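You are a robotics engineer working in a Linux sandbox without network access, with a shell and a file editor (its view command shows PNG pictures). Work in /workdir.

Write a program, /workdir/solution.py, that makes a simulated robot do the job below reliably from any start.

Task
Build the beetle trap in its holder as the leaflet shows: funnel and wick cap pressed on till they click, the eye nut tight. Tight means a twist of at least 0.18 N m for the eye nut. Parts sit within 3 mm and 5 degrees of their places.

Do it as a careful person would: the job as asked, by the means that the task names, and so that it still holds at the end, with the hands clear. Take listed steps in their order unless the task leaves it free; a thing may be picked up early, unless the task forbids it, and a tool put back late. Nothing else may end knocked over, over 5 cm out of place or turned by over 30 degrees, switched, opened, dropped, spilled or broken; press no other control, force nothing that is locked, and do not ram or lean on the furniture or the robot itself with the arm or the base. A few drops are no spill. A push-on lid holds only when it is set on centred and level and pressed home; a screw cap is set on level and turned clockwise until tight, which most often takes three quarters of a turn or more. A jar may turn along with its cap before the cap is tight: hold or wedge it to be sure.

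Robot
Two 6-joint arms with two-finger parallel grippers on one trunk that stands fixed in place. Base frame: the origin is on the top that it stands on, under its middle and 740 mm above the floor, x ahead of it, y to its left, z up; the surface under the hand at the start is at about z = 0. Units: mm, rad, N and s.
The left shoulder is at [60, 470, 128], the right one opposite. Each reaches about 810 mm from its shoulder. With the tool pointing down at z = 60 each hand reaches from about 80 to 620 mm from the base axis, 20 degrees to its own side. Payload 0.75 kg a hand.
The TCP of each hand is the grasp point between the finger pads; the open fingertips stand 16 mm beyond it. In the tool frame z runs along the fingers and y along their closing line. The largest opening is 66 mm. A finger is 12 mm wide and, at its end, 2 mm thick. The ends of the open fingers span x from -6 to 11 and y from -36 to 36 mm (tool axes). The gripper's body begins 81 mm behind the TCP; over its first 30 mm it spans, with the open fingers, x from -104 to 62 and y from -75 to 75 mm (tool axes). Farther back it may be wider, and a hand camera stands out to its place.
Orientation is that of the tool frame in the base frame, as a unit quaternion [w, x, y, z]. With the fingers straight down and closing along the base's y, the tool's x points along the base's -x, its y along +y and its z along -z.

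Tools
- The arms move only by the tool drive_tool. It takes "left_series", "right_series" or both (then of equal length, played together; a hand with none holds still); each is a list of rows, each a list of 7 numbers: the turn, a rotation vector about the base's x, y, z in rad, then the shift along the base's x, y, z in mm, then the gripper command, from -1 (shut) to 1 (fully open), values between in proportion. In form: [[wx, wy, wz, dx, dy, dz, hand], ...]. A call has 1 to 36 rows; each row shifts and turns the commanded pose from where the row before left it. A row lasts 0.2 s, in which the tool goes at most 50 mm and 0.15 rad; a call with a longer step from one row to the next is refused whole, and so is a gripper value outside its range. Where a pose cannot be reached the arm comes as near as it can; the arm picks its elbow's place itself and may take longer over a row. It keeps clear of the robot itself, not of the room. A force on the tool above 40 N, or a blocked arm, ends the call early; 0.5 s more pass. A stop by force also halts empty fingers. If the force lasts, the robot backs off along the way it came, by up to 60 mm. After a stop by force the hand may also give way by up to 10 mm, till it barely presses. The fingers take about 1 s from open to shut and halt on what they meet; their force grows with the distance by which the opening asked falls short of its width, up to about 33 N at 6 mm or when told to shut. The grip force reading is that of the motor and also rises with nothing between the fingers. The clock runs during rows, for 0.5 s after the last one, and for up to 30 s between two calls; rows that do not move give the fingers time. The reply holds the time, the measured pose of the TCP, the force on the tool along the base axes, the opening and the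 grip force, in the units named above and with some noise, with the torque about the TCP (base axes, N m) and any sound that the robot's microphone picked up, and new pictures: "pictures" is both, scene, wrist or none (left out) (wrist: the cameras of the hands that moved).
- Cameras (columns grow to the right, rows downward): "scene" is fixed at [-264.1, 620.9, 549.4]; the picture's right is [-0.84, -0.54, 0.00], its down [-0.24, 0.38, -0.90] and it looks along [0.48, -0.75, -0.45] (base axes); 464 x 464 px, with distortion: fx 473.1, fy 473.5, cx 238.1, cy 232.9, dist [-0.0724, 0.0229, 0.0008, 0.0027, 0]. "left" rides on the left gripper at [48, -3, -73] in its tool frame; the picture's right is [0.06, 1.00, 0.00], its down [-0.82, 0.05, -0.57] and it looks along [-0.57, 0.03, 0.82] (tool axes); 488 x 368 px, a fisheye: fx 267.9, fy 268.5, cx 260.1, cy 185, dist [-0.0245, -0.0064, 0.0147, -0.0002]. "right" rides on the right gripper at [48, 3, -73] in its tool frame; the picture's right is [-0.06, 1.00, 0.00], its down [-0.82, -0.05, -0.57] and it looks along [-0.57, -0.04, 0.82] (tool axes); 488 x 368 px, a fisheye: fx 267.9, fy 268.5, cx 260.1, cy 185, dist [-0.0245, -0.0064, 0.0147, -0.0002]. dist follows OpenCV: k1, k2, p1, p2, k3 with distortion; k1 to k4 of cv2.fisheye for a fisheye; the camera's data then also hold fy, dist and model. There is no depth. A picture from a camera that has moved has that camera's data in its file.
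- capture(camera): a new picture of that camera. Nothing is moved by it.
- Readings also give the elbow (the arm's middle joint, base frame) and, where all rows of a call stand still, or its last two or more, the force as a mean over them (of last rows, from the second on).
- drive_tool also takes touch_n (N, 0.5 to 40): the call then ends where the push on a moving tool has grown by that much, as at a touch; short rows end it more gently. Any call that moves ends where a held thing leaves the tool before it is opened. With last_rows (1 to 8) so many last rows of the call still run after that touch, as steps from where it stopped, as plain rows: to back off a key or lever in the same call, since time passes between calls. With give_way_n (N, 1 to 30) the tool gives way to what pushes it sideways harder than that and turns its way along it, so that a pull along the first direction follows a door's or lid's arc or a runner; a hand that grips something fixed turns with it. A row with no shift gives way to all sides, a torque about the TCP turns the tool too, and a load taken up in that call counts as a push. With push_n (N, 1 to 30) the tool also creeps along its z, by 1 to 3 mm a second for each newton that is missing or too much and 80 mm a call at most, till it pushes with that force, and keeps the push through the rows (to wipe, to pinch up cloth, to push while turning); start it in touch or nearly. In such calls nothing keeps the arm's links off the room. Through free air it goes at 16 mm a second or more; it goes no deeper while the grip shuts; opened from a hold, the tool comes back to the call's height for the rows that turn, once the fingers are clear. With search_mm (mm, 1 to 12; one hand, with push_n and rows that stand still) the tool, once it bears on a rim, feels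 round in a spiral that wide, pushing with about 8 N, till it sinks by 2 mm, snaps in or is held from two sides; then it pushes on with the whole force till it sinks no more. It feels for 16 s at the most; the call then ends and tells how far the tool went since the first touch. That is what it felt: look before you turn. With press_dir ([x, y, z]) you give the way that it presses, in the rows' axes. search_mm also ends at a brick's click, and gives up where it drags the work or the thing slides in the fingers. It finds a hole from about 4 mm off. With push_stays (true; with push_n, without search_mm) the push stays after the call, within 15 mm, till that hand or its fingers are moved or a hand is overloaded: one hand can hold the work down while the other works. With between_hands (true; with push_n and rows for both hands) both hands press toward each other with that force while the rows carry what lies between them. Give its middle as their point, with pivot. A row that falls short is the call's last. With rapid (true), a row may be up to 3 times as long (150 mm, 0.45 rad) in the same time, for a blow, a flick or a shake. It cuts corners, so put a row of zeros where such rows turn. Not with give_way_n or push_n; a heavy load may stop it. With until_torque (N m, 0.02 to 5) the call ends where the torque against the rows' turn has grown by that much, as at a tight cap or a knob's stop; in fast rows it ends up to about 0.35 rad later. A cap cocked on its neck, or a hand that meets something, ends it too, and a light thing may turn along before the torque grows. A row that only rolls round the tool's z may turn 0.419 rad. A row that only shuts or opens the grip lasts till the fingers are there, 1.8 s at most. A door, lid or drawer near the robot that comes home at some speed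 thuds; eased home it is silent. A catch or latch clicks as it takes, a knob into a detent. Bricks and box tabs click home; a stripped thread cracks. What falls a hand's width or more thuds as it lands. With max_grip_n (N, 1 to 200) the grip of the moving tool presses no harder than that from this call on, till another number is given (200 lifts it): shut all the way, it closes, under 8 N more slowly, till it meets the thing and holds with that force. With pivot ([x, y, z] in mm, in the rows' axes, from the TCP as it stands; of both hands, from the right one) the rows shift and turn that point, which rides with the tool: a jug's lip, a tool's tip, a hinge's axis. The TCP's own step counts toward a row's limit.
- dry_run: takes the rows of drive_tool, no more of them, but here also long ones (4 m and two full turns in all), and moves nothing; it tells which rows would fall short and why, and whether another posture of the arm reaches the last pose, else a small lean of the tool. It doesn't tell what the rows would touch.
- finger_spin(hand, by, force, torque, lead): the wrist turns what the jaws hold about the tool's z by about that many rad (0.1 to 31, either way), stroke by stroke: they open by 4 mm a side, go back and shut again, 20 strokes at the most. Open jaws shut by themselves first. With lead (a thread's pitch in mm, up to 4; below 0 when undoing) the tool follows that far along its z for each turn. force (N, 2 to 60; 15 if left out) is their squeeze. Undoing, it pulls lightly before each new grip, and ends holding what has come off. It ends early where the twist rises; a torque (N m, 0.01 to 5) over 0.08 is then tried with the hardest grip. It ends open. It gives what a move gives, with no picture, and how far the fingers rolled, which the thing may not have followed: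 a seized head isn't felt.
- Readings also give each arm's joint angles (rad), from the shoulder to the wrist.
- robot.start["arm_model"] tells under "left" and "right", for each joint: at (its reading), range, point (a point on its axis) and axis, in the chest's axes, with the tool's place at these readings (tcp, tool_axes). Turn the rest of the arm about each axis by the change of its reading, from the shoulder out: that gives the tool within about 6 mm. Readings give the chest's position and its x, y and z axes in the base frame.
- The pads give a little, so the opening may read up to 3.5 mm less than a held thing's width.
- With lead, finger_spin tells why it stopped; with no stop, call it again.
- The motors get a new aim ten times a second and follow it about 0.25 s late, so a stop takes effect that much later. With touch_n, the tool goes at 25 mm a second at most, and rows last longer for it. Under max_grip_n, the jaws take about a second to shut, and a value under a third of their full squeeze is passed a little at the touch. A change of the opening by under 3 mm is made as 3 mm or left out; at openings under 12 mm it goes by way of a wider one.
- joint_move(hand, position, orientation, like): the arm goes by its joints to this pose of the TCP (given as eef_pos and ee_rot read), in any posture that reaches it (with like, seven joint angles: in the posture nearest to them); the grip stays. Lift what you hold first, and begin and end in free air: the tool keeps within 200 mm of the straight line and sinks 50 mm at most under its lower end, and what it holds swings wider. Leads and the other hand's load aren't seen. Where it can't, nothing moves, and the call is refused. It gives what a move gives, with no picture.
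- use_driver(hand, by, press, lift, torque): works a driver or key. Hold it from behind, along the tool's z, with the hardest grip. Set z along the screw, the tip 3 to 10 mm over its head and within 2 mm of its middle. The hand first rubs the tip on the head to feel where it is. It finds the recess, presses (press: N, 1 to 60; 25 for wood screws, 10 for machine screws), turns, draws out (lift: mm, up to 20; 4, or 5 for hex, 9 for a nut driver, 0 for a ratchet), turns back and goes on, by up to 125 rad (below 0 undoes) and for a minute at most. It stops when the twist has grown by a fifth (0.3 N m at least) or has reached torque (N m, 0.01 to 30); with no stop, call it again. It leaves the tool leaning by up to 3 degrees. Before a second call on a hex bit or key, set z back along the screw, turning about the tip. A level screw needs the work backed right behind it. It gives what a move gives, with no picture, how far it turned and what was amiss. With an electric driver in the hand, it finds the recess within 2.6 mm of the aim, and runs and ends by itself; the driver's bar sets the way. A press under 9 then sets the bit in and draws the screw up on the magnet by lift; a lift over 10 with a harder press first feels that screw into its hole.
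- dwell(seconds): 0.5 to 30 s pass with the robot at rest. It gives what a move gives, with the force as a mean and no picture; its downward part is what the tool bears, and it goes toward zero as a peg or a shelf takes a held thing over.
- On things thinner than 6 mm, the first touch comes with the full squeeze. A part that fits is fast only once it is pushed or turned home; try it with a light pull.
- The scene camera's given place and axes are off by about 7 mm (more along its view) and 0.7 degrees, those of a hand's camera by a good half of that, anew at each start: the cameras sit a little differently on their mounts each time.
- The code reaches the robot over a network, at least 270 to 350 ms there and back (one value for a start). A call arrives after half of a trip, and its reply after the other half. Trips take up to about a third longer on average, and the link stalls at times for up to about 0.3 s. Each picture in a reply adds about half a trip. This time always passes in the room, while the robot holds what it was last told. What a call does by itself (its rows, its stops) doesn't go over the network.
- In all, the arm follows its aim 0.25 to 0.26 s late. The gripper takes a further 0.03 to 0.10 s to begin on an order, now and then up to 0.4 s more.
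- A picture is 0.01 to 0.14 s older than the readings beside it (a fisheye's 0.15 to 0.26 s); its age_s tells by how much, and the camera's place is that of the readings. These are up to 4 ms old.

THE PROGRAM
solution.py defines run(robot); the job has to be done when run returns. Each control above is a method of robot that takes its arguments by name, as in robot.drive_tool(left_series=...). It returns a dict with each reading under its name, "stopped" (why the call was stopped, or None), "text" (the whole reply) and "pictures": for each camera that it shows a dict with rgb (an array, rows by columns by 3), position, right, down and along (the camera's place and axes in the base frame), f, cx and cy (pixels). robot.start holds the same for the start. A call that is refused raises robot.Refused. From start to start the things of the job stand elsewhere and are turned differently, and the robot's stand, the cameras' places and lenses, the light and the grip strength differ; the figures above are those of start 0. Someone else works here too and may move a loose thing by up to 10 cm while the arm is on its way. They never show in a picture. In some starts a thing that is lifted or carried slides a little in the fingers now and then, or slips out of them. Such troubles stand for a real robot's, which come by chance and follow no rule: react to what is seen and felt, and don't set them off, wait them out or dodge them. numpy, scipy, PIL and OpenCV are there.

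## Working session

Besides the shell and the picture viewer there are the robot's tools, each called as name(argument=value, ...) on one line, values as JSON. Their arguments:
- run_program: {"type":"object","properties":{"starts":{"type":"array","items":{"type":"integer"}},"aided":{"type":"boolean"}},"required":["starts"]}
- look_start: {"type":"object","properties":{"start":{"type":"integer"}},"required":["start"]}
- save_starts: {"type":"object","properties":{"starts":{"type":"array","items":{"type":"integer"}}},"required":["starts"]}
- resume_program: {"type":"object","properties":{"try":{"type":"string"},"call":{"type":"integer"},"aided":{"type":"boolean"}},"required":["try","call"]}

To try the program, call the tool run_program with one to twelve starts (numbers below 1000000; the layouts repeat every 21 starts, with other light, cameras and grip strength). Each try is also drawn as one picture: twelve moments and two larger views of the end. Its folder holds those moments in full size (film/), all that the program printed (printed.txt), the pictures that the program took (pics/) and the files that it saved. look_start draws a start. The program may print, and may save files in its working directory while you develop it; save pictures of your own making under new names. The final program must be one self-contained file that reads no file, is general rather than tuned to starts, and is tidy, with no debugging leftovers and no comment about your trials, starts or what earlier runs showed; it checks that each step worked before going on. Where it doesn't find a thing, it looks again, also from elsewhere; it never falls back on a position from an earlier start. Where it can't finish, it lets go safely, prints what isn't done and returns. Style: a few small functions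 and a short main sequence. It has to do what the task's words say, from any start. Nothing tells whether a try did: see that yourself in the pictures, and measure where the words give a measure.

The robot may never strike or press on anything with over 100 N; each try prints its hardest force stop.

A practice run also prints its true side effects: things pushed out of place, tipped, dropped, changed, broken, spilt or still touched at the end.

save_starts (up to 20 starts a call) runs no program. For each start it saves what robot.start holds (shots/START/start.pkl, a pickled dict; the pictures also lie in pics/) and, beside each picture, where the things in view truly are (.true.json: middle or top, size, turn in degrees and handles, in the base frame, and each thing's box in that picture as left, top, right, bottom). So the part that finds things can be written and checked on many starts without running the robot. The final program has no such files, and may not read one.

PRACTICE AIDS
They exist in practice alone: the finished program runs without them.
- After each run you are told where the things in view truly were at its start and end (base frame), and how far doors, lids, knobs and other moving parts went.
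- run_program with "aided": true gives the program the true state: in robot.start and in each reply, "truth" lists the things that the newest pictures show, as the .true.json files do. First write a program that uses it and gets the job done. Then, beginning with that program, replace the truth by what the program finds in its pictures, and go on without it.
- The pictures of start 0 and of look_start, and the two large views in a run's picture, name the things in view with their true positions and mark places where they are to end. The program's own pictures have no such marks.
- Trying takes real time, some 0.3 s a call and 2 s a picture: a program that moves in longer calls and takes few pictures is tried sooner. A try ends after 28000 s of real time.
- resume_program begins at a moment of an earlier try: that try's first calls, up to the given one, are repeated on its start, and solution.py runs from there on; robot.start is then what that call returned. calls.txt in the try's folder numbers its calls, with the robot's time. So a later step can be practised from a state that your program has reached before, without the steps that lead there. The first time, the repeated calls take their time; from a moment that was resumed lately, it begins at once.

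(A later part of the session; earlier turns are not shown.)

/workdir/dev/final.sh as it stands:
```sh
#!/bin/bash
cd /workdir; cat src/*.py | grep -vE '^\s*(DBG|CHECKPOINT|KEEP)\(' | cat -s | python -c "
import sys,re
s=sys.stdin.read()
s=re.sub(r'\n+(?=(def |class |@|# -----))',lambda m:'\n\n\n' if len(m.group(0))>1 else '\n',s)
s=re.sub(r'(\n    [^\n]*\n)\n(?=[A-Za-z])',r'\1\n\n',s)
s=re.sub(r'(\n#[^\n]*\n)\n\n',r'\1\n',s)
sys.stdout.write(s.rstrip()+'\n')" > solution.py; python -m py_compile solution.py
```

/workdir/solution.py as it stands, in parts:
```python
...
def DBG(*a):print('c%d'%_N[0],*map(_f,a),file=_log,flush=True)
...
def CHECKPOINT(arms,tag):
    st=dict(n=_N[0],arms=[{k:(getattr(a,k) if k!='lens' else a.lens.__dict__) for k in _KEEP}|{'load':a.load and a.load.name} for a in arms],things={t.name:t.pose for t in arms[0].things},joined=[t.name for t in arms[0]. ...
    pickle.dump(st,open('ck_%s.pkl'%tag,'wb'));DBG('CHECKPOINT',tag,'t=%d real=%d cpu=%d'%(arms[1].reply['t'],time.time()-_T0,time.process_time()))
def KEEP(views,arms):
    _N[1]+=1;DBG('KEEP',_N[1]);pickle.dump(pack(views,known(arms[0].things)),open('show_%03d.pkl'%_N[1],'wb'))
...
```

```bash
cd /workdir; d=$(ls -dt runs/*_start162 | head -1); grep -vE "settle|follow|twist|find_eye| eye |grip [0-9]|relaxed|shows_at" $d/dbg.txt | cut -c1-125 | head -50
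```

```text
c339 moves roof ('right', 10)
c343 #1 recheck roof 71 [0.2 0.3 -0.1 -0.4 0.3 -0.0] E<1 1 -0 t0 y-1> 0s
c347 take [-0.1 0.2 1.0 0.1 -0.1 0.0]
c348 grip roof 30.80 32.00 27.80
c357 #2 sight roof 76 65 83 67 6 57 [-0.2 -0.9 0.5 -0.3 -0.7 -0.3] E<3 -1 -0 t-0 y0> E<3 -1 -2 t0 y-0> 1s
c357 measured roof [-0.7 -0.2 42.1 0.5 -0.9 1.2]
c357 TROUBLE the fin 3 has left its seat
c384 KEEP 3
c384 find fin 3 0.65 [123.7 -56.5 0.9] 90.01
c384 over table roof right [446.9 -398.1 0.0]
c386 #10 watch_hold roof 69 [0.1 0.9 -0.3 0.1 0.2 0.2] E<2 0 -0 t-1 y0> 0s
c389 set down [0.6 -0.7 0.6 -0.2 -0.5 -0.4]
c391 moves fin 3 ('left', 48) ('right', 5)
c394 #11 recheck fin 3 85 [0.3 -1.1 0.8 -0.1 0.1 -0.0] E<4 -0 -0 t0 y0> 0s
c398 take [0.4 -0.3 0.6 -0.1 -0.2 -0.3]
c399 grip fin 3 55.00 56.50 27.50
c404 #12 recheck fin 3 52 [0.2 -0.8 -0.9 0.0 0.6 0.0] E<3 -0 -1 t1 y0> 0s
c408 take [-0.9 0.8 1.1 0.4 -0.0 0.2]
c409 grip fin 3 2.00 3.00 28.00
c420 #13 sight fin 3 72 68 72 67 52 [-0.5 -0.7 0.6 0.0 0.4 0.4] E<3 0 -1 t-0 y-0> E<3 -0 -1 t0 y0> 1s
c420 measured fin 3 [14.4 3.6 36.0 0.6 1.8 0.3]
c429 press 4 [-0.2 -0.2 0.5 0.1 -0.1 0.1] [-1.1 -1.4 6.5]
c436 #14 check fin 3 79 61 88 72 73 [0.1 0.0 -1.0 -0.3 -0.3 -0.5] E<3 0 -1 t0 y-0> E<3 -1 -1 t0 y0> 0s
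c436 measured fin 3 [0.0 0.0 -0.6 0.4 0.1 -0.2]
c436 CHECKPOINT fin3 t=1288 real=375 cpu=23
c436 moves roof ('right', 10)
c439 #15 recheck roof 74 [0.5 -0.1 -0.1 -0.1 0.1 -0.5] E<1 1 -0 t0 y-0> 0s
c443 take [-1.1 -0.2 -0.5 0.1 0.5 0.0]
c444 grip roof 31.00 32.00 28.40
c454 #16 sight roof 76 60 52 74 74 79 [-0.2 -0.1 -0.4 -0.2 -0.2 0.3] E<2 0 -1 t0 y0> E<3 -0 -2 t0 y0> 1s
c454 measured roof [1.4 1.2 42.0 -0.1 -0.3 0.1]
c461 stud [-0.2 -0.2 0.0] 0.98 [-0.1 -0.4 15.0 -0.1 0.1 -0.0]
c464 press 4 [0.0 -0.5 0.2 -0.0 -0.3 0.2] [5.4 9.7 13.3]
c471 #17 check roof 79 56 14 77 40 0 [0.5 -0.2 -0.1 0.3 0.2 -0.2] E<3 0 -1 t0 y0> E<4 1 -2 t0 y-0> 0s
c471 measured roof [0.2 -0.4 0.4 -0.0 -0.0 0.2]
c471 CHECKPOINT roof t=1380 real=476 cpu=30
c471 moves nut ('left', 55)
c474 #18 recheck nut 43 [-1.0 -2.3 -0.8 0.4 0.1 -7.1] E<5 -1 -2 t6 y0> 0s
c474 TROUBLE the nut is not where it was
c524 KEEP 19
c524 moves nut ('left', 75)
c527 #21 recheck nut 65 [-0.6 0.4 0.2 0.3 0.1 -0.8] E<3 -1 -1 t2 y0> 0s
c531 take [0.1 0.8 -0.3 0.2 -0.1 -0.1]
c532 grip nut 18.80 20.00 27.50
c541 #22 sight nut 65 74 [-0.1 0.3 -0.5 -1.6 0.4 -14.7] E<3 0 -2 t0 y1> E<3 0 -1 t0 y-0> 0s
c541 measured nut [3.6 -0.4 15.4 -0.9 0.2 -14.3]
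c547 press 4 [-0.5 -0.2 0.9 -0.3 0.0 -0.0] [1.1 -2.0 8.4]
c554 #23 check nut 65 73 [0.4 0.7 -0.4 1.0 -0.8 -0.9] E<3 1 -1 t1 y-0> E<3 1 -1 t0 y0> 0s
c554 measured nut [0.0 0.6 1.1 0.2 -0.6 -1.4]
c634 STOPPED stopped in row 11 (right hand): the torque grew by the amount asked; the commanded pose is now the measured one
```

```bash
cd /workdir; dev/final.sh; awk 'length>120' solution.py; grep -c "DBG\|CHECKPOINT\|KEEP" solution.py; cp solution.py /tmp/final_v5.py; cp -r src /tmp/src_bak9; wc -l solution.py
```

```text
0
2154 solution.py
```

run_program(starts=[224,225,226,227,228,229,230,231,232,233,234,235])

```text
start 224: the program ran to its end; ended at 1726 s after 563 calls; force stops 0; side effects: none; picture: runs/077_start224/film.png
truly, at the start (base frame, mm): catch jar middle [170.0, -232.0, 38.0], turned 29.0 degrees; drain strainer middle [117.0, 182.0, 29.0], turned -24.0 degrees; trap fin middle [319.0, 196.0, 70.0], turned 1.0 degrees; trap fin middle [320.0, 151.0, 70.0], turned 1.0 degrees; trap fin middle [321.0, 106.0, 70.0], turned 1.0 degrees; trap fin middle [322.0, 61.0, 70.0], turned 1.0 degrees; trap roof middle [253.0, -531.0, 12.0], turned -13.0 degrees; lure vial middle [461.0, -31.0, 30.0], turned 15.0 degrees; trap funnel middle [414.0, -166.0, 77.0], turned 69.0 degrees; eye nut middle [243.0, -337.0, 8.0], turned 94.0 degrees; wick cap middle [388.0, -347.0, 10.0], turned 70.0 degrees; fin rack middle [297.0, 128.0, 22.0], turned -89.0 degrees; trap leaflet middle [645.0, -159.0, 133.0], turned -87.0 degrees
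truly, at the end (base frame, mm): catch jar middle [290.0, -140.0, 46.0], turned -1.0 degrees; trap fin middle [290.0, -180.0, 179.0], turned -91.0 degrees; trap fin middle [250.0, -139.0, 179.0], turned 179.0 degrees; trap fin middle [291.0, -100.0, 179.0], turned 90.0 degrees; trap fin middle [330.0, -140.0, 179.0], turned -1.0 degrees; trap roof middle [290.0, -140.0, 247.0], turned -92.0 degrees; lure vial middle [259.0, -168.0, 237.0], turned 35.0 degrees; trap funnel middle [290.0, -140.0, 174.0], turned -91.0 degrees; eye nut middle [290.0, -140.0, 284.0], turned -169.0 degrees; wick cap middle [259.0, -168.0, 267.0], turned -138.0 degrees; fin rack middle [297.0, 127.0, 22.0], turned -89.0 degrees
The trap is built.

start 225: the program ran to its end; ended at 2512 s after 779 calls; force stops 0; side effects: none; picture: runs/077_start225/film.png
truly, at the start (base frame, mm): catch jar middle [76.0, -230.0, 38.0], turned 14.0 degrees; drain strainer middle [125.0, -136.0, 29.0], turned -12.0 degrees; trap fin middle [308.0, 211.0, 70.0], turned 31.0 degrees; trap fin middle [331.0, 172.0, 70.0], turned 31.0 degrees; trap fin middle [354.0, 133.0, 70.0], turned 31.0 degrees; trap fin middle [377.0, 94.0, 70.0], turned 31.0 degrees; trap roof middle [486.0, -571.0, 12.0], turned -100.0 degrees; lure vial middle [159.0, 52.0, 30.0], turned -122.0 degrees; trap funnel middle [309.0, -358.0, 77.0], turned 167.0 degrees; eye nut middle [239.0, -221.0, 8.0], turned -128.0 degrees; wick cap middle [354.0, -579.0, 10.0], turned 126.0 degrees; fin rack middle [322.0, 140.0, 22.0], turned -59.0 degrees
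truly, at the end (base frame, mm): catch jar middle [289.0, -140.0, 46.0], turned 90.0 degrees; trap fin middle [289.0, -180.0, 179.0], turned -90.0 degrees; trap fin middle [249.0, -140.0, 179.0], turned -180.0 degrees; trap fin middle [329.0, -140.0, 179.0], turned 0.0 degrees; trap roof middle [287.0, -140.0, 259.0], turned -35.0 degrees; lure vial middle [159.0, 52.0, 30.0], turned -122.0 degrees; trap funnel middle [289.0, -140.0, 174.0], turned -90.0 degrees; wick cap middle [354.0, -579.0, 10.0], turned 126.0 degrees; fin rack middle [322.0, 140.0, 22.0], turned -59.0 degrees
the nut does not show as it should in the hand; trying again
the nut does not sit as it should; trying again
the nut is not where it was; trying again
the nut is not to be seen; trying again
the nut is not to be seen; trying again
the nut was not between the fingers; trying again
the nut is not to be got at; trying again
the nut is not to be got at
Stopped: giving up
Not fitted: nut, vial, cap

start 226: the program ran to its end; ended at 1697 s after 573 calls; force stops 0; side effects: none; picture: runs/077_start226/film.png
truly, at the start (base frame, mm): catch jar middle [96.0, -20.0, 38.0], turned -38.0 degrees; drain strainer middle [428.0, -90.0, 29.0], turned 108.0 degrees; trap fin middle [425.0, 180.0, 70.0], turned -34.0 degrees; trap fin middle [400.0, 143.0, 70.0], turned -34.0 degrees; trap fin middle [375.0, 106.0, 70.0], turned -34.0 degrees; trap fin middle [349.0, 68.0, 70.0], turned -34.0 degrees; trap roof middle [389.0, -526.0, 12.0], turned 11.0 degrees; lure vial middle [142.0, 181.0, 30.0], turned -149.0 degrees; trap funnel middle [207.0, -259.0, 77.0], turned -165.0 degrees; eye nut middle [187.0, -379.0, 8.0], turned 167.0 degrees; wick cap middle [360.0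, -227.0, 10.0], turned 141.0 degrees; fin rack middle [368.0, 138.0, 22.0], turned -124.0 degrees; trap leaflet middle [633.0, -110.0, 133.0], turned -82.0 degrees
truly, at the end (base frame, mm): catch jar middle [290.0, -140.0, 46.0], turned 0.0 degrees; drain strainer middle [289.0, -141.0, 41.0], turned 0.0 degrees; trap fin middle [291.0, -180.0, 179.0], turned -90.0 degrees; trap fin middle [251.0, -140.0, 179.0], turned 180.0 degrees; trap fin middle [291.0, -100.0, 179.0], turned 90.0 degrees; trap fin middle [330.0, -140.0, 179.0], turned 0.0 degrees; trap roof middle [291.0, -140.0, 247.0], turned -91.0 degrees; lure vial middle [261.0, -169.0, 237.0], turned -96.0 degrees; trap funnel middle [290.0, -140.0, 174.0], turned -90.0 degrees; eye nut middle [290.0, -140.0, 284.0], turned 163.0 degrees; wick cap middle [261.0, -169.0, 267.0], turned 145.0 degrees; fin rack middle [367.0, 140.0, 22.0], turned -124.0 degrees
The trap is built.

start 227: the program ran to its end; ended at 1943 s after 588 calls; force stops 0; side effects: none; picture: runs/077_start227/film.png
truly, at the start (base frame, mm): catch jar middle [131.0, -114.0, 38.0], turned -74.0 degrees; drain strainer middle [374.0, 109.0, 29.0], turned 65.0 degrees; trap fin middle [249.0, 233.0, 70.0], turned -28.0 degrees; trap fin middle [227.0, 193.0, 70.0], turned -28.0 degrees; trap fin middle [206.0, 154.0, 70.0], turned -28.0 degrees; trap fin middle [185.0, 114.0, 70.0], turned -28.0 degrees; trap roof middle [321.0, -497.0, 12.0], turned -100.0 degrees; lure vial middle [425.0, 276.0, 30.0], turned -51.0 degrees; trap funnel middle [410.0, -268.0, 77.0], turned -88.0 degrees; eye nut middle [134.0, -343.0, 8.0], turned -140.0 degrees; wick cap middle [177.0, -191.0, 10.0], turned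 -75.0 degrees; fin rack middle [196.0, 185.0, 22.0], turned -118.0 degrees; trap leaflet middle [651.0, -163.0, 133.0], turned -102.0 degrees
truly, at the end (base frame, mm): catch jar middle [290.0, -140.0, 46.0], turned -91.0 degrees; trap fin middle [290.0, -179.0, 179.0], turned -90.0 degrees; trap fin middle [251.0, -139.0, 179.0], turned 179.0 degrees; trap fin middle [290.0, -100.0, 179.0], turned 89.0 degrees; trap fin middle [330.0, -140.0, 179.0], turned -1.0 degrees; trap roof middle [291.0, -139.0, 247.0], turned -91.0 degrees; lure vial middle [260.0, -168.0, 237.0], turned -32.0 degrees; trap funnel middle [290.0, -140.0, 174.0], turned -90.0 degrees; eye nut middle [290.0, -140.0, 284.0], turned -166.0 degrees; wick cap middle [260.0, -168.0, 267.0], turned -33.0 degrees; fin rack middle [196.0, 185.0, 22.0], turned -118.0 degrees
The trap is built.

start 228: the program ran to its end; ended at 1875 s after 604 calls; force stops 0; side effects: none; picture: runs/077_start228/film.png
truly, at the start (base frame, mm): catch jar middle [126.0, 5.0, 38.0], turned 122.0 degrees; drain strainer middle [205.0, -320.0, 29.0], turned 94.0 degrees; trap fin middle [351.0, 167.0, 70.0], turned -14.0 degrees; trap fin middle [340.0, 124.0, 70.0], turned -14.0 degrees; trap fin middle [329.0, 80.0, 70.0], turned -14.0 degrees; trap fin middle [318.0, 36.0, 70.0], turned -14.0 degrees; trap roof middle [441.0, -538.0, 12.0], turned -144.0 degrees; lure vial middle [355.0, -116.0, 30.0], turned -28.0 degrees; trap funnel middle [325.0, -361.0, 77.0], turned -100.0 degrees; eye nut middle [189.0, -390.0, 8.0], turned 140.0 degrees; wick cap middle [-1.0, -329.0, 10.0], turned -48.0 degrees; fin rack middle [311.0, 108.0, 22.0], turned -104.0 degrees; trap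 leaflet middle [565.0, -63.0, 133.0], turned -91.0 degrees
truly, at the end (base frame, mm): catch jar middle [240.0, -139.0, 46.0], turned -180.0 degrees; drain strainer middle [240.0, -139.0, 41.0], turned -1.0 degrees; trap fin middle [240.0, -178.0, 179.0], turned -90.0 degrees; trap fin middle [202.0, -139.0, 179.0], turned 180.0 degrees; trap fin middle [240.0, -100.0, 179.0], turned 90.0 degrees; trap fin middle [280.0, -139.0, 179.0], turned 0.0 degrees; trap roof middle [241.0, -140.0, 247.0], turned -91.0 degrees; lure vial middle [210.0, -168.0, 237.0], turned -89.0 degrees; trap funnel middle [240.0, -139.0, 174.0], turned 0.0 degrees; eye nut middle [240.0, -139.0, 284.0], turned -166.0 degrees; wick cap middle [210.0, -168.0, 267.0], turned -86.0 degrees
the jar is not where it was; trying again
The trap is built.

start 229: the program ran to its end; ended at 1719 s after 549 calls; force stops 0; side effects: none; picture: runs/077_start229/film.png
truly, at the start (base frame, mm): catch jar middle [253.0, -18.0, 38.0], turned 4.0 degrees; drain strainer middle [391.0, 33.0, 29.0], turned -150.0 degrees; trap fin middle [253.0, 242.0, 70.0], turned 3.0 degrees; trap fin middle [256.0, 197.0, 70.0], turned 3.0 degrees; trap fin middle [258.0, 152.0, 70.0], turned 3.0 degrees; trap fin middle [261.0, 107.0, 70.0], turned 3.0 degrees; trap roof middle [332.0, -549.0, 12.0], turned -67.0 degrees; lure vial middle [83.0, -215.0, 30.0], turned -2.0 degrees; trap funnel middle [284.0, -268.0, 77.0], turned -179.0 degrees; eye nut middle [176.0, -273.0, 8.0], turned -57.0 degrees; wick cap middle [232.0, -392.0, 10.0], turned 7.0 degrees; fin rack middle [233.0, 174.0, 22.0], turned -87.0 degrees; trap leaflet middle [615.0, -42.0, 133.0], turned -107.0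 degrees
truly, at the end (base frame, mm): catch jar middle [291.0, -139.0, 46.0], turned 0.0 degrees; trap fin middle [291.0, -179.0, 179.0], turned -90.0 degrees; trap fin middle [252.0, -139.0, 179.0], turned 180.0 degrees; trap fin middle [291.0, -100.0, 179.0], turned 90.0 degrees; trap fin middle [331.0, -140.0, 179.0], turned 0.0 degrees; trap roof middle [291.0, -139.0, 247.0], turned -91.0 degrees; lure vial middle [260.0, -169.0, 237.0], turned -69.0 degrees; trap funnel middle [291.0, -139.0, 174.0], turned -90.0 degrees; eye nut middle [291.0, -139.0, 284.0], turned 70.0 degrees; wick cap middle [260.0, -169.0, 267.0], turned 103.0 degrees; fin rack middle [233.0, 175.0, 22.0], turned -87.0 degrees
The trap is built.

start 230: the program ran to its end; ended at 1962 s after 613 calls; force stops 0; side effects: none; picture: runs/077_start230/film.png
truly, at the start (base frame, mm): catch jar middle [163.0, -26.0, 38.0], turned 90.0 degrees; drain strainer middle [428.0, 33.0, 29.0], turned -60.0 degrees; trap fin middle [292.0, 240.0, 70.0], turned -1.0 degrees; trap fin middle [291.0, 195.0, 70.0], turned -1.0 degrees; trap fin middle [291.0, 150.0, 70.0], turned -1.0 degrees; trap fin middle [290.0, 105.0, 70.0], turned -1.0 degrees; trap roof middle [264.0, -531.0, 12.0], turned 97.0 degrees; lure vial middle [242.0, -3.0, 30.0], turned -130.0 degrees; trap funnel middle [190.0, -265.0, 77.0], turned -176.0 degrees; eye nut middle [169.0, -108.0, 8.0], turned -135.0 degrees; wick cap middle [387.0, -242.0, 10.0], turned -143.0 degrees; trap leaflet middle [608.0, -162.0, 133.0], turned -94.0 degrees; fin rack middle [267.0, 173.0, 22.0], turned -91.0 degrees
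truly, at the end (base frame, mm): catch jar middle [290.0, -139.0, 46.0], turned 89.0 degrees; trap fin middle [291.0, -179.0, 179.0], turned -90.0 degrees; trap fin middle [250.0, -140.0, 179.0], turned -180.0 degrees; trap fin middle [290.0, -99.0, 179.0], turned 90.0 degrees; trap fin middle [330.0, -139.0, 179.0], turned 0.0 degrees; trap roof middle [290.0, -140.0, 247.0], turned -90.0 degrees; lure vial middle [261.0, -169.0, 237.0], turned -48.0 degrees; trap funnel middle [290.0, -139.0, 174.0], turned -180.0 degrees; eye nut middle [290.0, -139.0, 284.0], turned -165.0 degrees; wick cap middle [261.0, -169.0, 267.0], turned -84.0 degrees; fin rack middle [267.0, 173.0, 22.0], turned -91.0 degrees
the nut slipped out of the hand; trying again
The trap is built.

start 231: the program ran to its end; ended at 1885 s after 630 calls; force stops 0; side effects: none; picture: runs/077_start231/film.png
truly, at the start (base frame, mm): catch jar middle [63.0, 135.0, 38.0], turned 152.0 degrees; drain strainer middle [400.0, 70.0, 29.0], turned 140.0 degrees; trap fin middle [269.0, 228.0, 70.0], turned -9.0 degrees; trap fin middle [261.0, 183.0, 70.0], turned -9.0 degrees; trap fin middle [254.0, 139.0, 70.0], turned -9.0 degrees; trap fin middle [247.0, 94.0, 70.0], turned -9.0 degrees; trap roof middle [361.0, -419.0, 12.0], turned 63.0 degrees; lure vial middle [365.0, 201.0, 30.0], turned -74.0 degrees; trap funnel middle [372.0, -161.0, 77.0], turned 162.0 degrees; eye nut middle [265.0, -270.0, 8.0], turned -174.0 degrees; wick cap middle [201.0, -330.0, 10.0], turned -147.0 degrees; fin rack middle [234.0, 165.0, 22.0], turned -99.0 degrees; trap leaflet middle [624.0, -81.0, 133.0], turned -90.0 degrees
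truly, at the end (base frame, mm): catch jar middle [290.0, -40.0, 46.0], turned -90.0 degrees; trap fin middle [291.0, -80.0, 179.0], turned -89.0 degrees; trap fin middle [250.0, -40.0, 179.0], turned -180.0 degrees; trap fin middle [290.0, 0.0, 179.0], turned 90.0 degrees; trap fin middle [330.0, -40.0, 179.0], turned 0.0 degrees; trap roof middle [291.0, -40.0, 247.0], turned -90.0 degrees; lure vial middle [261.0, -71.0, 237.0], turned 54.0 degrees; trap funnel middle [290.0, -40.0, 174.0], turned -180.0 degrees; eye nut middle [290.0, -40.0, 284.0], turned -165.0 degrees; wick cap middle [261.0, -71.0, 267.0], turned 56.0 degrees; fin rack middle [234.0, 167.0, 22.0], turned -99.0 degrees
the cap is not where it was; trying again
The trap is built.

start 232: the program ran to its end; ended at 1686 s after 542 calls; force stops 0; side effects: none; picture: runs/077_start232/film.png
truly, at the start (base frame, mm): catch jar middle [341.0, 88.0, 38.0], turned 120.0 degrees; drain strainer middle [244.0, 20.0, 29.0], turned 43.0 degrees; trap fin middle [192.0, 272.0, 70.0], turned 17.0 degrees; trap fin middle [205.0, 228.0, 70.0], turned 17.0 degrees; trap fin middle [218.0, 185.0, 70.0], turned 17.0 degrees; trap fin middle [231.0, 142.0, 70.0], turned 17.0 degrees; trap roof middle [359.0, -546.0, 12.0], turned -149.0 degrees; lure vial middle [89.0, -76.0, 30.0], turned -81.0 degrees; trap funnel middle [248.0, -216.0, 77.0], turned 25.0 degrees; eye nut middle [-32.0, -315.0, 8.0], turned -123.0 degrees; wick cap middle [232.0, -385.0, 10.0], turned 23.0 degrees; trap leaflet middle [482.0, -185.0, 133.0], turned -85.0 degrees; fin rack middle [188.0, 200.0, 22.0], turned -73.0 degrees
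truly, at the end (base frame, mm): catch jar middle [240.0, -89.0, 46.0], turned 90.0 degrees; trap fin middle [240.0, -129.0, 179.0], turned -90.0 degrees; trap fin middle [202.0, -89.0, 179.0], turned -180.0 degrees; trap fin middle [240.0, -49.0, 179.0], turned 90.0 degrees; trap fin middle [280.0, -90.0, 179.0], turned 0.0 degrees; trap roof middle [240.0, -89.0, 247.0], turned -90.0 degrees; lure vial middle [211.0, -119.0, 237.0], turned 112.0 degrees; trap funnel middle [240.0, -89.0, 174.0], turned 0.0 degrees; eye nut middle [240.0, -89.0, 284.0], turned 163.0 degrees; wick cap middle [211.0, -119.0, 267.0], turned 51.0 degrees; fin rack middle [189.0, 200.0, 22.0], turned -74.0 degrees; trap leaflet middle [482.0, -185.0, 133.0], turned -85.0 degrees
The trap is built.

start 233: the program ran to its end; ended at 1700 s after 553 calls; force stops 0; side effects: none; picture: runs/077_start233/film.png
truly, at the start (base frame, mm): catch jar middle [174.0, -129.0, 38.0], turned 69.0 degrees; drain strainer middle [359.0, 244.0, 29.0], turned -9.0 degrees; trap fin middle [331.0, 122.0, 70.0], turned 2.0 degrees; trap fin middle [332.0, 77.0, 70.0], turned 2.0 degrees; trap fin middle [334.0, 32.0, 70.0], turned 2.0 degrees; trap fin middle [335.0, -13.0, 70.0], turned 2.0 degrees; trap roof middle [304.0, -524.0, 12.0], turned -41.0 degrees; lure vial middle [105.0, -19.0, 30.0], turned -98.0 degrees; trap funnel middle [290.0, -310.0, 99.0], turned -90.0 degrees; eye nut middle [467.0, -287.0, 8.0], turned 43.0 degrees; wick cap middle [163.0, -321.0, 10.0], turned 110.0 degrees
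truly, at the end (base frame, mm): catch jar middle [290.0, -139.0, 46.0], turned 89.0 degrees; trap fin middle [290.0, -179.0, 179.0], turned -91.0 degrees; trap fin middle [251.0, -139.0, 179.0], turned 180.0 degrees; trap fin middle [291.0, -100.0, 179.0], turned 90.0 degrees; trap fin middle [330.0, -140.0, 179.0], turned -1.0 degrees; trap roof middle [290.0, -140.0, 247.0], turned -92.0 degrees; lure vial middle [259.0, -168.0, 237.0], turned 74.0 degrees; trap funnel middle [290.0, -139.0, 174.0], turned -91.0 degrees; eye nut middle [290.0, -139.0, 284.0], turned 160.0 degrees; wick cap middle [259.0, -168.0, 267.0], turned 117.0 degrees
The trap is built.

start 234: the program ran to its end; ended at 1861 s after 619 calls; force stops 0; side effects: none; picture: runs/077_start234/film.png
truly, at the start (base frame, mm): catch jar middle [138.0, 282.0, 38.0], turned 58.0 degrees; drain strainer middle [403.0, 235.0, 29.0], turned 92.0 degrees; trap fin middle [308.0, 230.0, 70.0], turned -3.0 degrees; trap fin middle [306.0, 185.0, 70.0], turned -3.0 degrees; trap fin middle [304.0, 140.0, 70.0], turned -3.0 degrees; trap fin middle [302.0, 95.0, 70.0], turned -3.0 degrees; trap roof middle [288.0, -394.0, 12.0], turned 100.0 degrees; lure vial middle [372.0, 0.0, 30.0], turned -58.0 degrees; trap funnel middle [152.0, -46.0, 77.0], turned 151.0 degrees; eye nut middle [408.0, -201.0, 8.0], turned 133.0 degrees; wick cap middle [152.0, -349.0, 10.0], turned 2.0 degrees; fin rack middle [281.0, 163.0, 22.0], turned -93.0 degrees; trap leaflet middle [576.0, 77.0, 133.0], turned -91.0 degrees
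truly, at the end (base frame, mm): catch jar middle [290.0, -40.0, 46.0], turned 1.0 degrees; trap fin middle [290.0, -80.0, 179.0], turned -90.0 degrees; trap fin middle [250.0, -40.0, 179.0], turned 180.0 degrees; trap fin middle [290.0, 0.0, 179.0], turned 90.0 degrees; trap fin middle [330.0, -40.0, 179.0], turned 0.0 degrees; trap roof middle [290.0, -40.0, 247.0], turned -90.0 degrees; lure vial middle [260.0, -71.0, 237.0], turned 32.0 degrees; trap funnel middle [290.0, -40.0, 174.0], turned -180.0 degrees; eye nut middle [290.0, -40.0, 284.0], turned 165.0 degrees; wick cap middle [260.0, -71.0, 267.0], turned 178.0 degrees; fin rack middle [281.0, 163.0, 22.0], turned -93.0 degrees
The trap is built.

start 235: the program ran to its end; ended at 1740 s after 574 calls; force stops 0; side effects: none; picture: runs/077_start235/film.png
truly, at the start (base frame, mm): catch jar middle [150.0, -61.0, 38.0], turned -49.0 degrees; drain strainer middle [391.0, -234.0, 29.0], turned 94.0 degrees; trap fin middle [307.0, 172.0, 70.0], turned -26.0 degrees; trap fin middle [287.0, 132.0, 70.0], turned -26.0 degrees; trap fin middle [267.0, 92.0, 70.0], turned -26.0 degrees; trap fin middle [247.0, 51.0, 70.0], turned -26.0 degrees; trap roof middle [357.0, -613.0, 12.0], turned 30.0 degrees; lure vial middle [409.0, 54.0, 30.0], turned -53.0 degrees; trap funnel middle [16.0, -216.0, 77.0], turned 156.0 degrees; eye nut middle [332.0, -328.0, 8.0], turned 72.0 degrees; wick cap middle [409.0, -359.0, 10.0], turned 132.0 degrees; trap leaflet middle [589.0, -196.0, 133.0], turned -100.0 degrees
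truly, at the end (base frame, mm): catch jar middle [290.0, -140.0, 46.0], turned -1.0 degrees; drain strainer middle [291.0, -138.0, 41.0], turned 179.0 degrees; trap fin middle [290.0, -180.0, 179.0], turned -91.0 degrees; trap fin middle [251.0, -139.0, 179.0], turned 179.0 degrees; trap fin middle [292.0, -100.0, 179.0], turned 89.0 degrees; trap fin middle [330.0, -141.0, 179.0], turned -1.0 degrees; trap roof middle [290.0, -140.0, 247.0], turned -92.0 degrees; lure vial middle [259.0, -168.0, 237.0], turned 174.0 degrees; trap funnel middle [290.0, -140.0, 174.0], turned -91.0 degrees; eye nut middle [290.0, -140.0, 284.0], turned 38.0 degrees; wick cap middle [259.0, -168.0, 267.0], turned -95.0 degrees; fin rack middle [255.0, 121.0, 22.0], turned -117.0 degrees
The trap is built.
```

```bash
cd /workdir; cmp solution.py /tmp/final_v5.py && echo same; wc solution.py; ls runs | tail -15; cat runs/077_start225/printed.txt; ls runs/077_start225/pics | tail -70 | tr '\n' ' '
```

```text
same
  2154  12739 100645 solution.py
074_start162
075_start162
076_start162
077_start224
077_start225
077_start226
077_start227
077_start228
077_start229
077_start230
077_start231
077_start232
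077_start233
077_start234
077_start235
the nut does not show as it should in the hand; trying again
the nut does not sit as it should; trying again
the nut is not where it was; trying again
the nut is not to be seen; trying again
the nut is not to be seen; trying again
the nut was not between the fingers; trying again
the nut is not to be got at; trying again
the nut is not to be got at
Stopped: giving up
Not fitted: nut, vial, cap
752_left.json 752_left.png 754_left.json 754_left.png 757_left.json 757_left.png 759_left.json 759_left.png 761_left.json 761_left.png 764_right.json 764_right.png 766_right.json 766_right.png 769_right.json 769_right.png 771_right.json 771_right.png 775_right.json 775_right.png 777_right.json 777_right.png 779_right.json 779_right.png 782_left.json 782_left.png 785_left.json 785_left.png 788_right.json 788_right.png 790_right.json 790_right.png 795_left.json 795_left.png 797_left.json 797_left.png 799_left.json 799_left.png 801_left.json 801_left.png 805_left.json 805_left.png 807_left.json 807_left.png 809_left.json 809_left.png 812_right.json 812_right.png 814_right.json 814_right.png 817_right.json 817_right.png 819_right.json 819_right.png 822_right.json 822_right.png 824_right.json 824_right.png 826_right.json 826_right.png 829_left.json 829_left.png 832_left.json 832_left.png 835_right.json 835_right.png 837_right.json 837_right.png 839_right.json 839_right.png 
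```

```bash
cd /workdir; cat src/75_handling.py
```

```text
# ---------------------------------------------------------------- planning a part's way to its seat
# A way is the list of a part's poses from free air to where it is left.

APPROACH = 70.
Move = collections.namedtuple("Move", "arm grip way")


def down_to(pose):
    return [shift(z=50) @ pose, pose]


def slant(tool):
    return np.arccos(np.clip(-tool[2, 2], -1, 1)) / DEG


@functools.cache
def hand_tree(width):
    return cKDTree(hand_points(width)[0])


def hands_meet(giver, taker):
    """Whether two hands are in each other's way as one takes a part over from the other."""
    tree = hand_tree(opening(giver))
    poses = [shift(z=a) @ inv(giver.pose) @ taker.pose @ shift(z=-b) for a, b in ((0, 0), (0, 35), (35, 0))]
    return any(tree.query(carry(pose, tree.data), distance_upper_bound=12)[0].min() < 12 for pose in poses)


class Planner:
    """Chooses arms and grips that move a part with the most room to spare."""

    def __init__(self, arms, part):
        self.arms, self.part, self.rooms = arms, part, {}
        self.spaces = {arm: Space(arm, [part], alone=True) for arm in arms}
        self.held = [(arm, Grip(inv(arm.hold), arm.held_width, 0.)) for arm in arms if arm.load is part]

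    def room(self, arm, grip, way):
        """Room for a hand that holds the part along the way, and comes or goes at its end."""
        key = arm, id(grip), np.array(way).tobytes()
        if key not in self.rooms:
            held = [(pose @ grip.pose, grip.width) for pose in way]
            free = [(held[-1][0] @ shift(z=-back), opening(grip)) for back in (0, APPROACH / 2, APPROACH)]
            self.rooms[key] = self.spaces[arm].room(held + free) if slant(held[-1][0]) < 110 else -1.
        return self.rooms[key]

    def moves(self, start, ways):
        """Feasible moves with their costs and merits, the cheapest first; start or ways may be None."""
        held, options = self.held if start is self.part.pose else [], []
        hands = held or itertools.product(self.arms, self.part.grips)
        for (arm, grip), way in itertools.product(hands, ways or [None]):
            legs = ([] if way is None else [way]) + ([] if start is None or held else [down_to(start)])
            cost = grip.cost + sum(slant(leg[-1] @ grip.pose) for leg in legs) / 40 + (arm.side == "left")
            options.append((cost, legs, Move(arm, grip, way)))
        for cost, legs, move in sorted(options, key=lambda option: option[0]):
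            if all(self.room(move.arm, move.grip, leg) > 1.5 for leg in legs):
                yield cost, min([7.] + [self.room(move.arm, move.grip, leg) for leg in legs]) - cost, move

    def best(self, start, ways):
        best = -np.inf, None
        for cost, merit, move in self.moves(start, ways):
            if 7 - cost <= best[0]:
                break
            best = max(best, (merit, move), key=lambda b: b[0])
        return best[1]

    def is_free(self, pose, margin):
        points, holder = carry(pose, self.part.shape.cloud), named(self.arms[0].things, "holder")
        return (self.spaces[self.arms[0]].tree.query(points)[0].min() > margin
                and np.linalg.norm(points[:, :2] - holder.pose[:2, 3], axis=1).min() > 110)

    def places(self, ways, later=None):
        """Ways down to free places from which the part can go on along one of the ways (in a later planner's world)."""
        later, found, stands = later or self, [], self.part.stands or [grounded(self.part.shape, self.part.pose)]
        for margin in np.linspace(80, 35, 400):
            stand = stands[RANDOM.integers(len(stands))]
            pose = shift(*RANDOM.uniform([130, -450], [480, 150])) @ about(Z_AXIS, RANDOM.uniform(0, 360)) @ stand
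            if len(found) < 12 and self.is_free(pose, margin) and next(later.moves(pose, ways), None):
                found.append(down_to(pose))
        return found

    def over_table(self, ways, later=None):
        """The first of the moves that lead to one of the ways by setting the part down in between."""
        for _ in range(2):
            ways, later = self.places(ways, later), None
            move = ways and self.best(self.part.pose, ways)
            if move or not ways:
                return move

    def meeting(self, giver, taker):
        """A pose in the air where one hand can take the part from the other, or None."""
        if hands_meet(giver.grip, taker.grip):
            return None
        a, b = giver.grip.pose[:3, 2], taker.grip.pose[:3, 2] + .01 * giver.grip.pose[:3, 0]
        own, across = inv(frame(a - b, a + b, self.part.shape.middle)), taker.arm.shoulder - giver.arm.shoulder
        poses = [frame(unit(across) + RANDOM.normal(size=3) * .3, [.3, 0, -1] + RANDOM.normal(size=3) * .4,
                       RANDOM.uniform([200, -100, 170], [420, 150, 330])) @ own for _ in range(150)]
        eases = [min(ease(joints_for(move.arm.shoulder, pose @ move.grip.pose)) for move in (giver, taker))
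                 for pose in poses]
        for k in np.argsort(eases)[::-1][:25]:
            load = carry(poses[k], self.part.shape.cloud)
            if eases[k] > 25 and self.spaces[giver.arm].around(load) > 19 and all(
                    self.room(move.arm, move.grip, [poses[k]]) > 14 for move in (giver, taker)):
                return poses[k]

    def chain(self, giver, takers, handovers):
        """Moves from the giver to one of the takers with so many handovers in the air, or None."""
        spares = [Move(giver.arm.other, grip, None) for grip in self.part.spare_grips if takers]
        for taker in takers if handovers == 1 else spares:
            pose = self.meeting(giver, taker)
            rest = pose is not None and ([taker] if handovers == 1 else self.chain(taker, takers, handovers - 1))
            if rest:
                return [giver._replace(way=[pose]), *rest]

    def relay(self, ways):
        """Moves from hand to hand, the last along one of the ways; or None."""
        givers, takers = ([move for *_, move in sorted(self.moves(*ends), key=lambda m: -m[1])]
                          for ends in ((self.part.pose, None), (None, ways)))
        for handovers, tries in ((1, [takers[:8], takers[8:]]), (2, [takers[:8]]), (3, [takers[:8]])):
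            for some, giver in itertools.product(tries, givers if handovers == 1 else givers[:10]):
                moves = self.chain(giver, [t for t in some if (t.arm is giver.arm) == (handovers == 2)], handovers)
                if moves:
                    return moves


# ---------------------------------------------------------------- taking things and setting them down

def holds(arm, width):
    return max(width - 5, .6) < arm.width < width + 2.5


def spinning(part):
    """Neither the fingers nor its seat keep a round part from turning about its axis."""
    return Slack([part], part.pose, 0, (0, 0, {NUT: 10, STRAINER: 8, ROOF: 3}.get(part.shape, 0)))


def in_hand(arm):
    """How the load may have slid between the pads."""
    return [Slack([arm.load], arm.pose, (3, .5, 3), (.5, 6, .5)), spinning(arm.load)]


def recheck(arm, part):
    """Look if the part is still where it was thought to be, and correct its pose."""
    if part is arm.other.load:
        slacks = [loose([part], 2, 2, 1, 1), Slack([part], arm.other.pose, 0, (8, 3, 2) if part.shape is ROOF else 0)]
    elif part.slot is not None:
        fins = [thing for thing in known(arm.things) if thing.slot is not None]
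        slacks = [Slack([part], part.pose, (1, .3, .1), (1, .2, .3)),
                  loose([*fins, named(arm.things, "rack")], 3, 1, .3, 1.5)]
    else:
        slacks = [loose([part], 4, .7, .7, 8)]
    result = fit(slacks, [arm.look()], known(arm.things), 8, view_slack=(.2, .05))
    if result.support[part] < (min(part.sure, .45) if part.last_pose is None and part.slot is None else .3):
        raise Trouble("the handover failed") if arm.other.load else Lost(part, "is not where it was")
    adopt(result)
    if part is arm.other.load:
        arm.other.carry(part, inv(arm.other.pose) @ part.pose)


def watch_hold(arm):
    """Correct the hold by what the own camera shows of it."""
    result = fit(in_hand(arm), [arm.look()], known(arm.things) + arm.body(), 6, view_slack=(.4, .1))
    if result.support[arm.load] > .33:
        arm.carry(arm.load, inv(arm.pose) @ result.poses[arm.load])


def give_up_grip(arm, part, grip):
    """Draw back after a miss; grips like this one become less welcome, most of all if the arm was held up."""
    empty, penalty = arm.width < .6, 2 if arm.fingers == -1 else 5
    arm.set_fingers(opening(grip))
    arm.move(part.pose @ grip.pose @ shift(z=-APPROACH))
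    part.grips = [g._replace(cost=g.cost + penalty * (apart(g.pose, grip.pose)[1] < 25)) for g in part.grips]
    if empty and not arm.other.load:
        raise Lost(part, "was not between the fingers")
    raise Trouble(f"the hand missed the {part.name}")


def grasp(arm, part, grip):
    arm.fingers = 1.
    travel(arm, arm.joints_at(part.pose @ grip.pose @ shift(z=-APPROACH)))
    planned, planned_tool = part.pose, part.pose @ grip.pose
    recheck(arm, part)
    if part.round and abs(inv(grip.pose)[1, 3]) < 1:
        grip = grip._replace(pose=turn([0, 0, -gap(shift(), inv(planned) @ part.pose)[5]]) @ grip.pose)
    if max(apart(planned_tool, part.pose @ grip.pose)) > 14:
        raise Trouble("the handover failed") if arm.other.load else Lost(part, "has shifted")
    arm.set_fingers(opening(grip))
    if all(arm.move(part.pose @ grip.pose @ shift(z=-back)) for back in (25, 8, 0)):
        DBG("take", gap(part.pose @ grip.pose, arm.pose))
        arm.set_fingers(0., max_grip_n=part.squeeze)
    DBG("grip", part.name, arm.width, grip.width, arm.reply[arm.side + "_gripper_force"])
    if not holds(arm, grip.width):
        give_up_grip(arm, part, grip)
    slip = gap(shift(), inv(arm.pose) @ part.pose @ grip.pose) * [1, 0, 1, 0, 1, 0]
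    arm.carry(part, nudge(shift(), slip) @ inv(grip.pose))
    arm.held_width, part.slot = grip.width, None


def take(arm, part, grip):
    park(arm.other)
    if arm.load is not part:
        grasp(arm, part, grip)
        arm.glide(shift(z=50) @ arm.pose)


def take_over(arm, grip, pose):
    giver, part = arm.other, arm.other.load
    travel(giver, giver.joints_at(pose @ inv(giver.hold)))
    try:
        grasp(arm, part, grip)
        let_go(giver)
    finally:
        giver.move(giver.pose @ shift(z=-35))


def let_go(arm):
    """Open the fingers a little and draw them back."""
    arm.set_fingers(arm.width + 12)
    arm.carry(None)
    arm.move(arm.pose @ shift(z=-30))


def set_down(arm, pose):
    part = arm.load
    travel(arm, arm.joints_at(shift(z=50) @ pose @ inv(arm.hold)))
    watch_hold(arm)
    tool = pose @ inv(arm.hold)
    for height in (15, 5):
        arm.move(shift(z=height) @ tool)
    arm.glide(shift(z=-1.5) @ tool, 3.)
    DBG("set down", gap(tool, arm.pose))
    let_go(arm)
    part.pose = pose


def shift_over_table(arms, part, move):
    if not move:
        held = any(arm.load is part for arm in arms)
        raise Trouble(f"the {part.name} is held the wrong way") if held else Lost(part, "is not to be got at")
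    DBG("over table", part.name, move.arm.side, move.way[-1][:3, 3])
    take(move.arm, part, move.grip)
    set_down(move.arm, move.way[-1])


def fetch(arms, part, ways):
    """Get the part into a hand that can bring it along one of the ways; returns that move."""
    for _ in range(4):
        planner = Planner(arms, part)
        move = planner.best(part.pose, ways)
        aside = not move and part.stands and planner.over_table(ways)
        moves = [move] if move else not aside and part.spare_grips and planner.relay(ways)
        if moves:
            DBG("moves", part.name, *[(m.arm.side, round(slant(m.way[-1] @ m.grip.pose))) for m in moves])
            take(moves[0].arm, part, moves[0].grip)
            for giver, taker in itertools.pairwise(moves):
                take_over(taker.arm, taker.grip, giver.way[-1])
            return moves[-1]
        shift_over_table(arms, part, aside)
    raise Trouble(f"the {part.name} does not get nearer to its place")


def withdraw(arm):
    """Draw an empty hand straight back from what is near it, and then up, as far as there is room."""
    for step in range(0 if arm.load else 7):
        space = Space(arm)
        now = space.rooms(arm.joints, arm.width)
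        tight = min(now[:2]) < 10
        pose = arm.pose @ shift(z=-25) if tight and step < 3 else shift(z=35) @ arm.pose
        q, least = arm.joints_at(pose), np.minimum(10, now - 1)
        if (tight or pose[2, 3] < 260) and ease(q) > 0 and all(space.rooms(q, arm.width) > least):
            arm.move(pose)


def put_down(arms, part):
    """Set the part down on a free place, if its grip allows that."""
    move = Planner(arms, part).over_table(None)
    if move:
        shift_over_table(arms, part, move)


def empty_hand(arms, arm):
    """Set down what the hand still holds: on a free place, or else as low as it gets."""
    with contextlib.suppress(Trouble):
        put_down(arms, arm.load)
    if arm.load:
        arm.move(shift(z=-arm.load.bottom) @ arm.pose, touch_n=8)
        let_go(arm)
```

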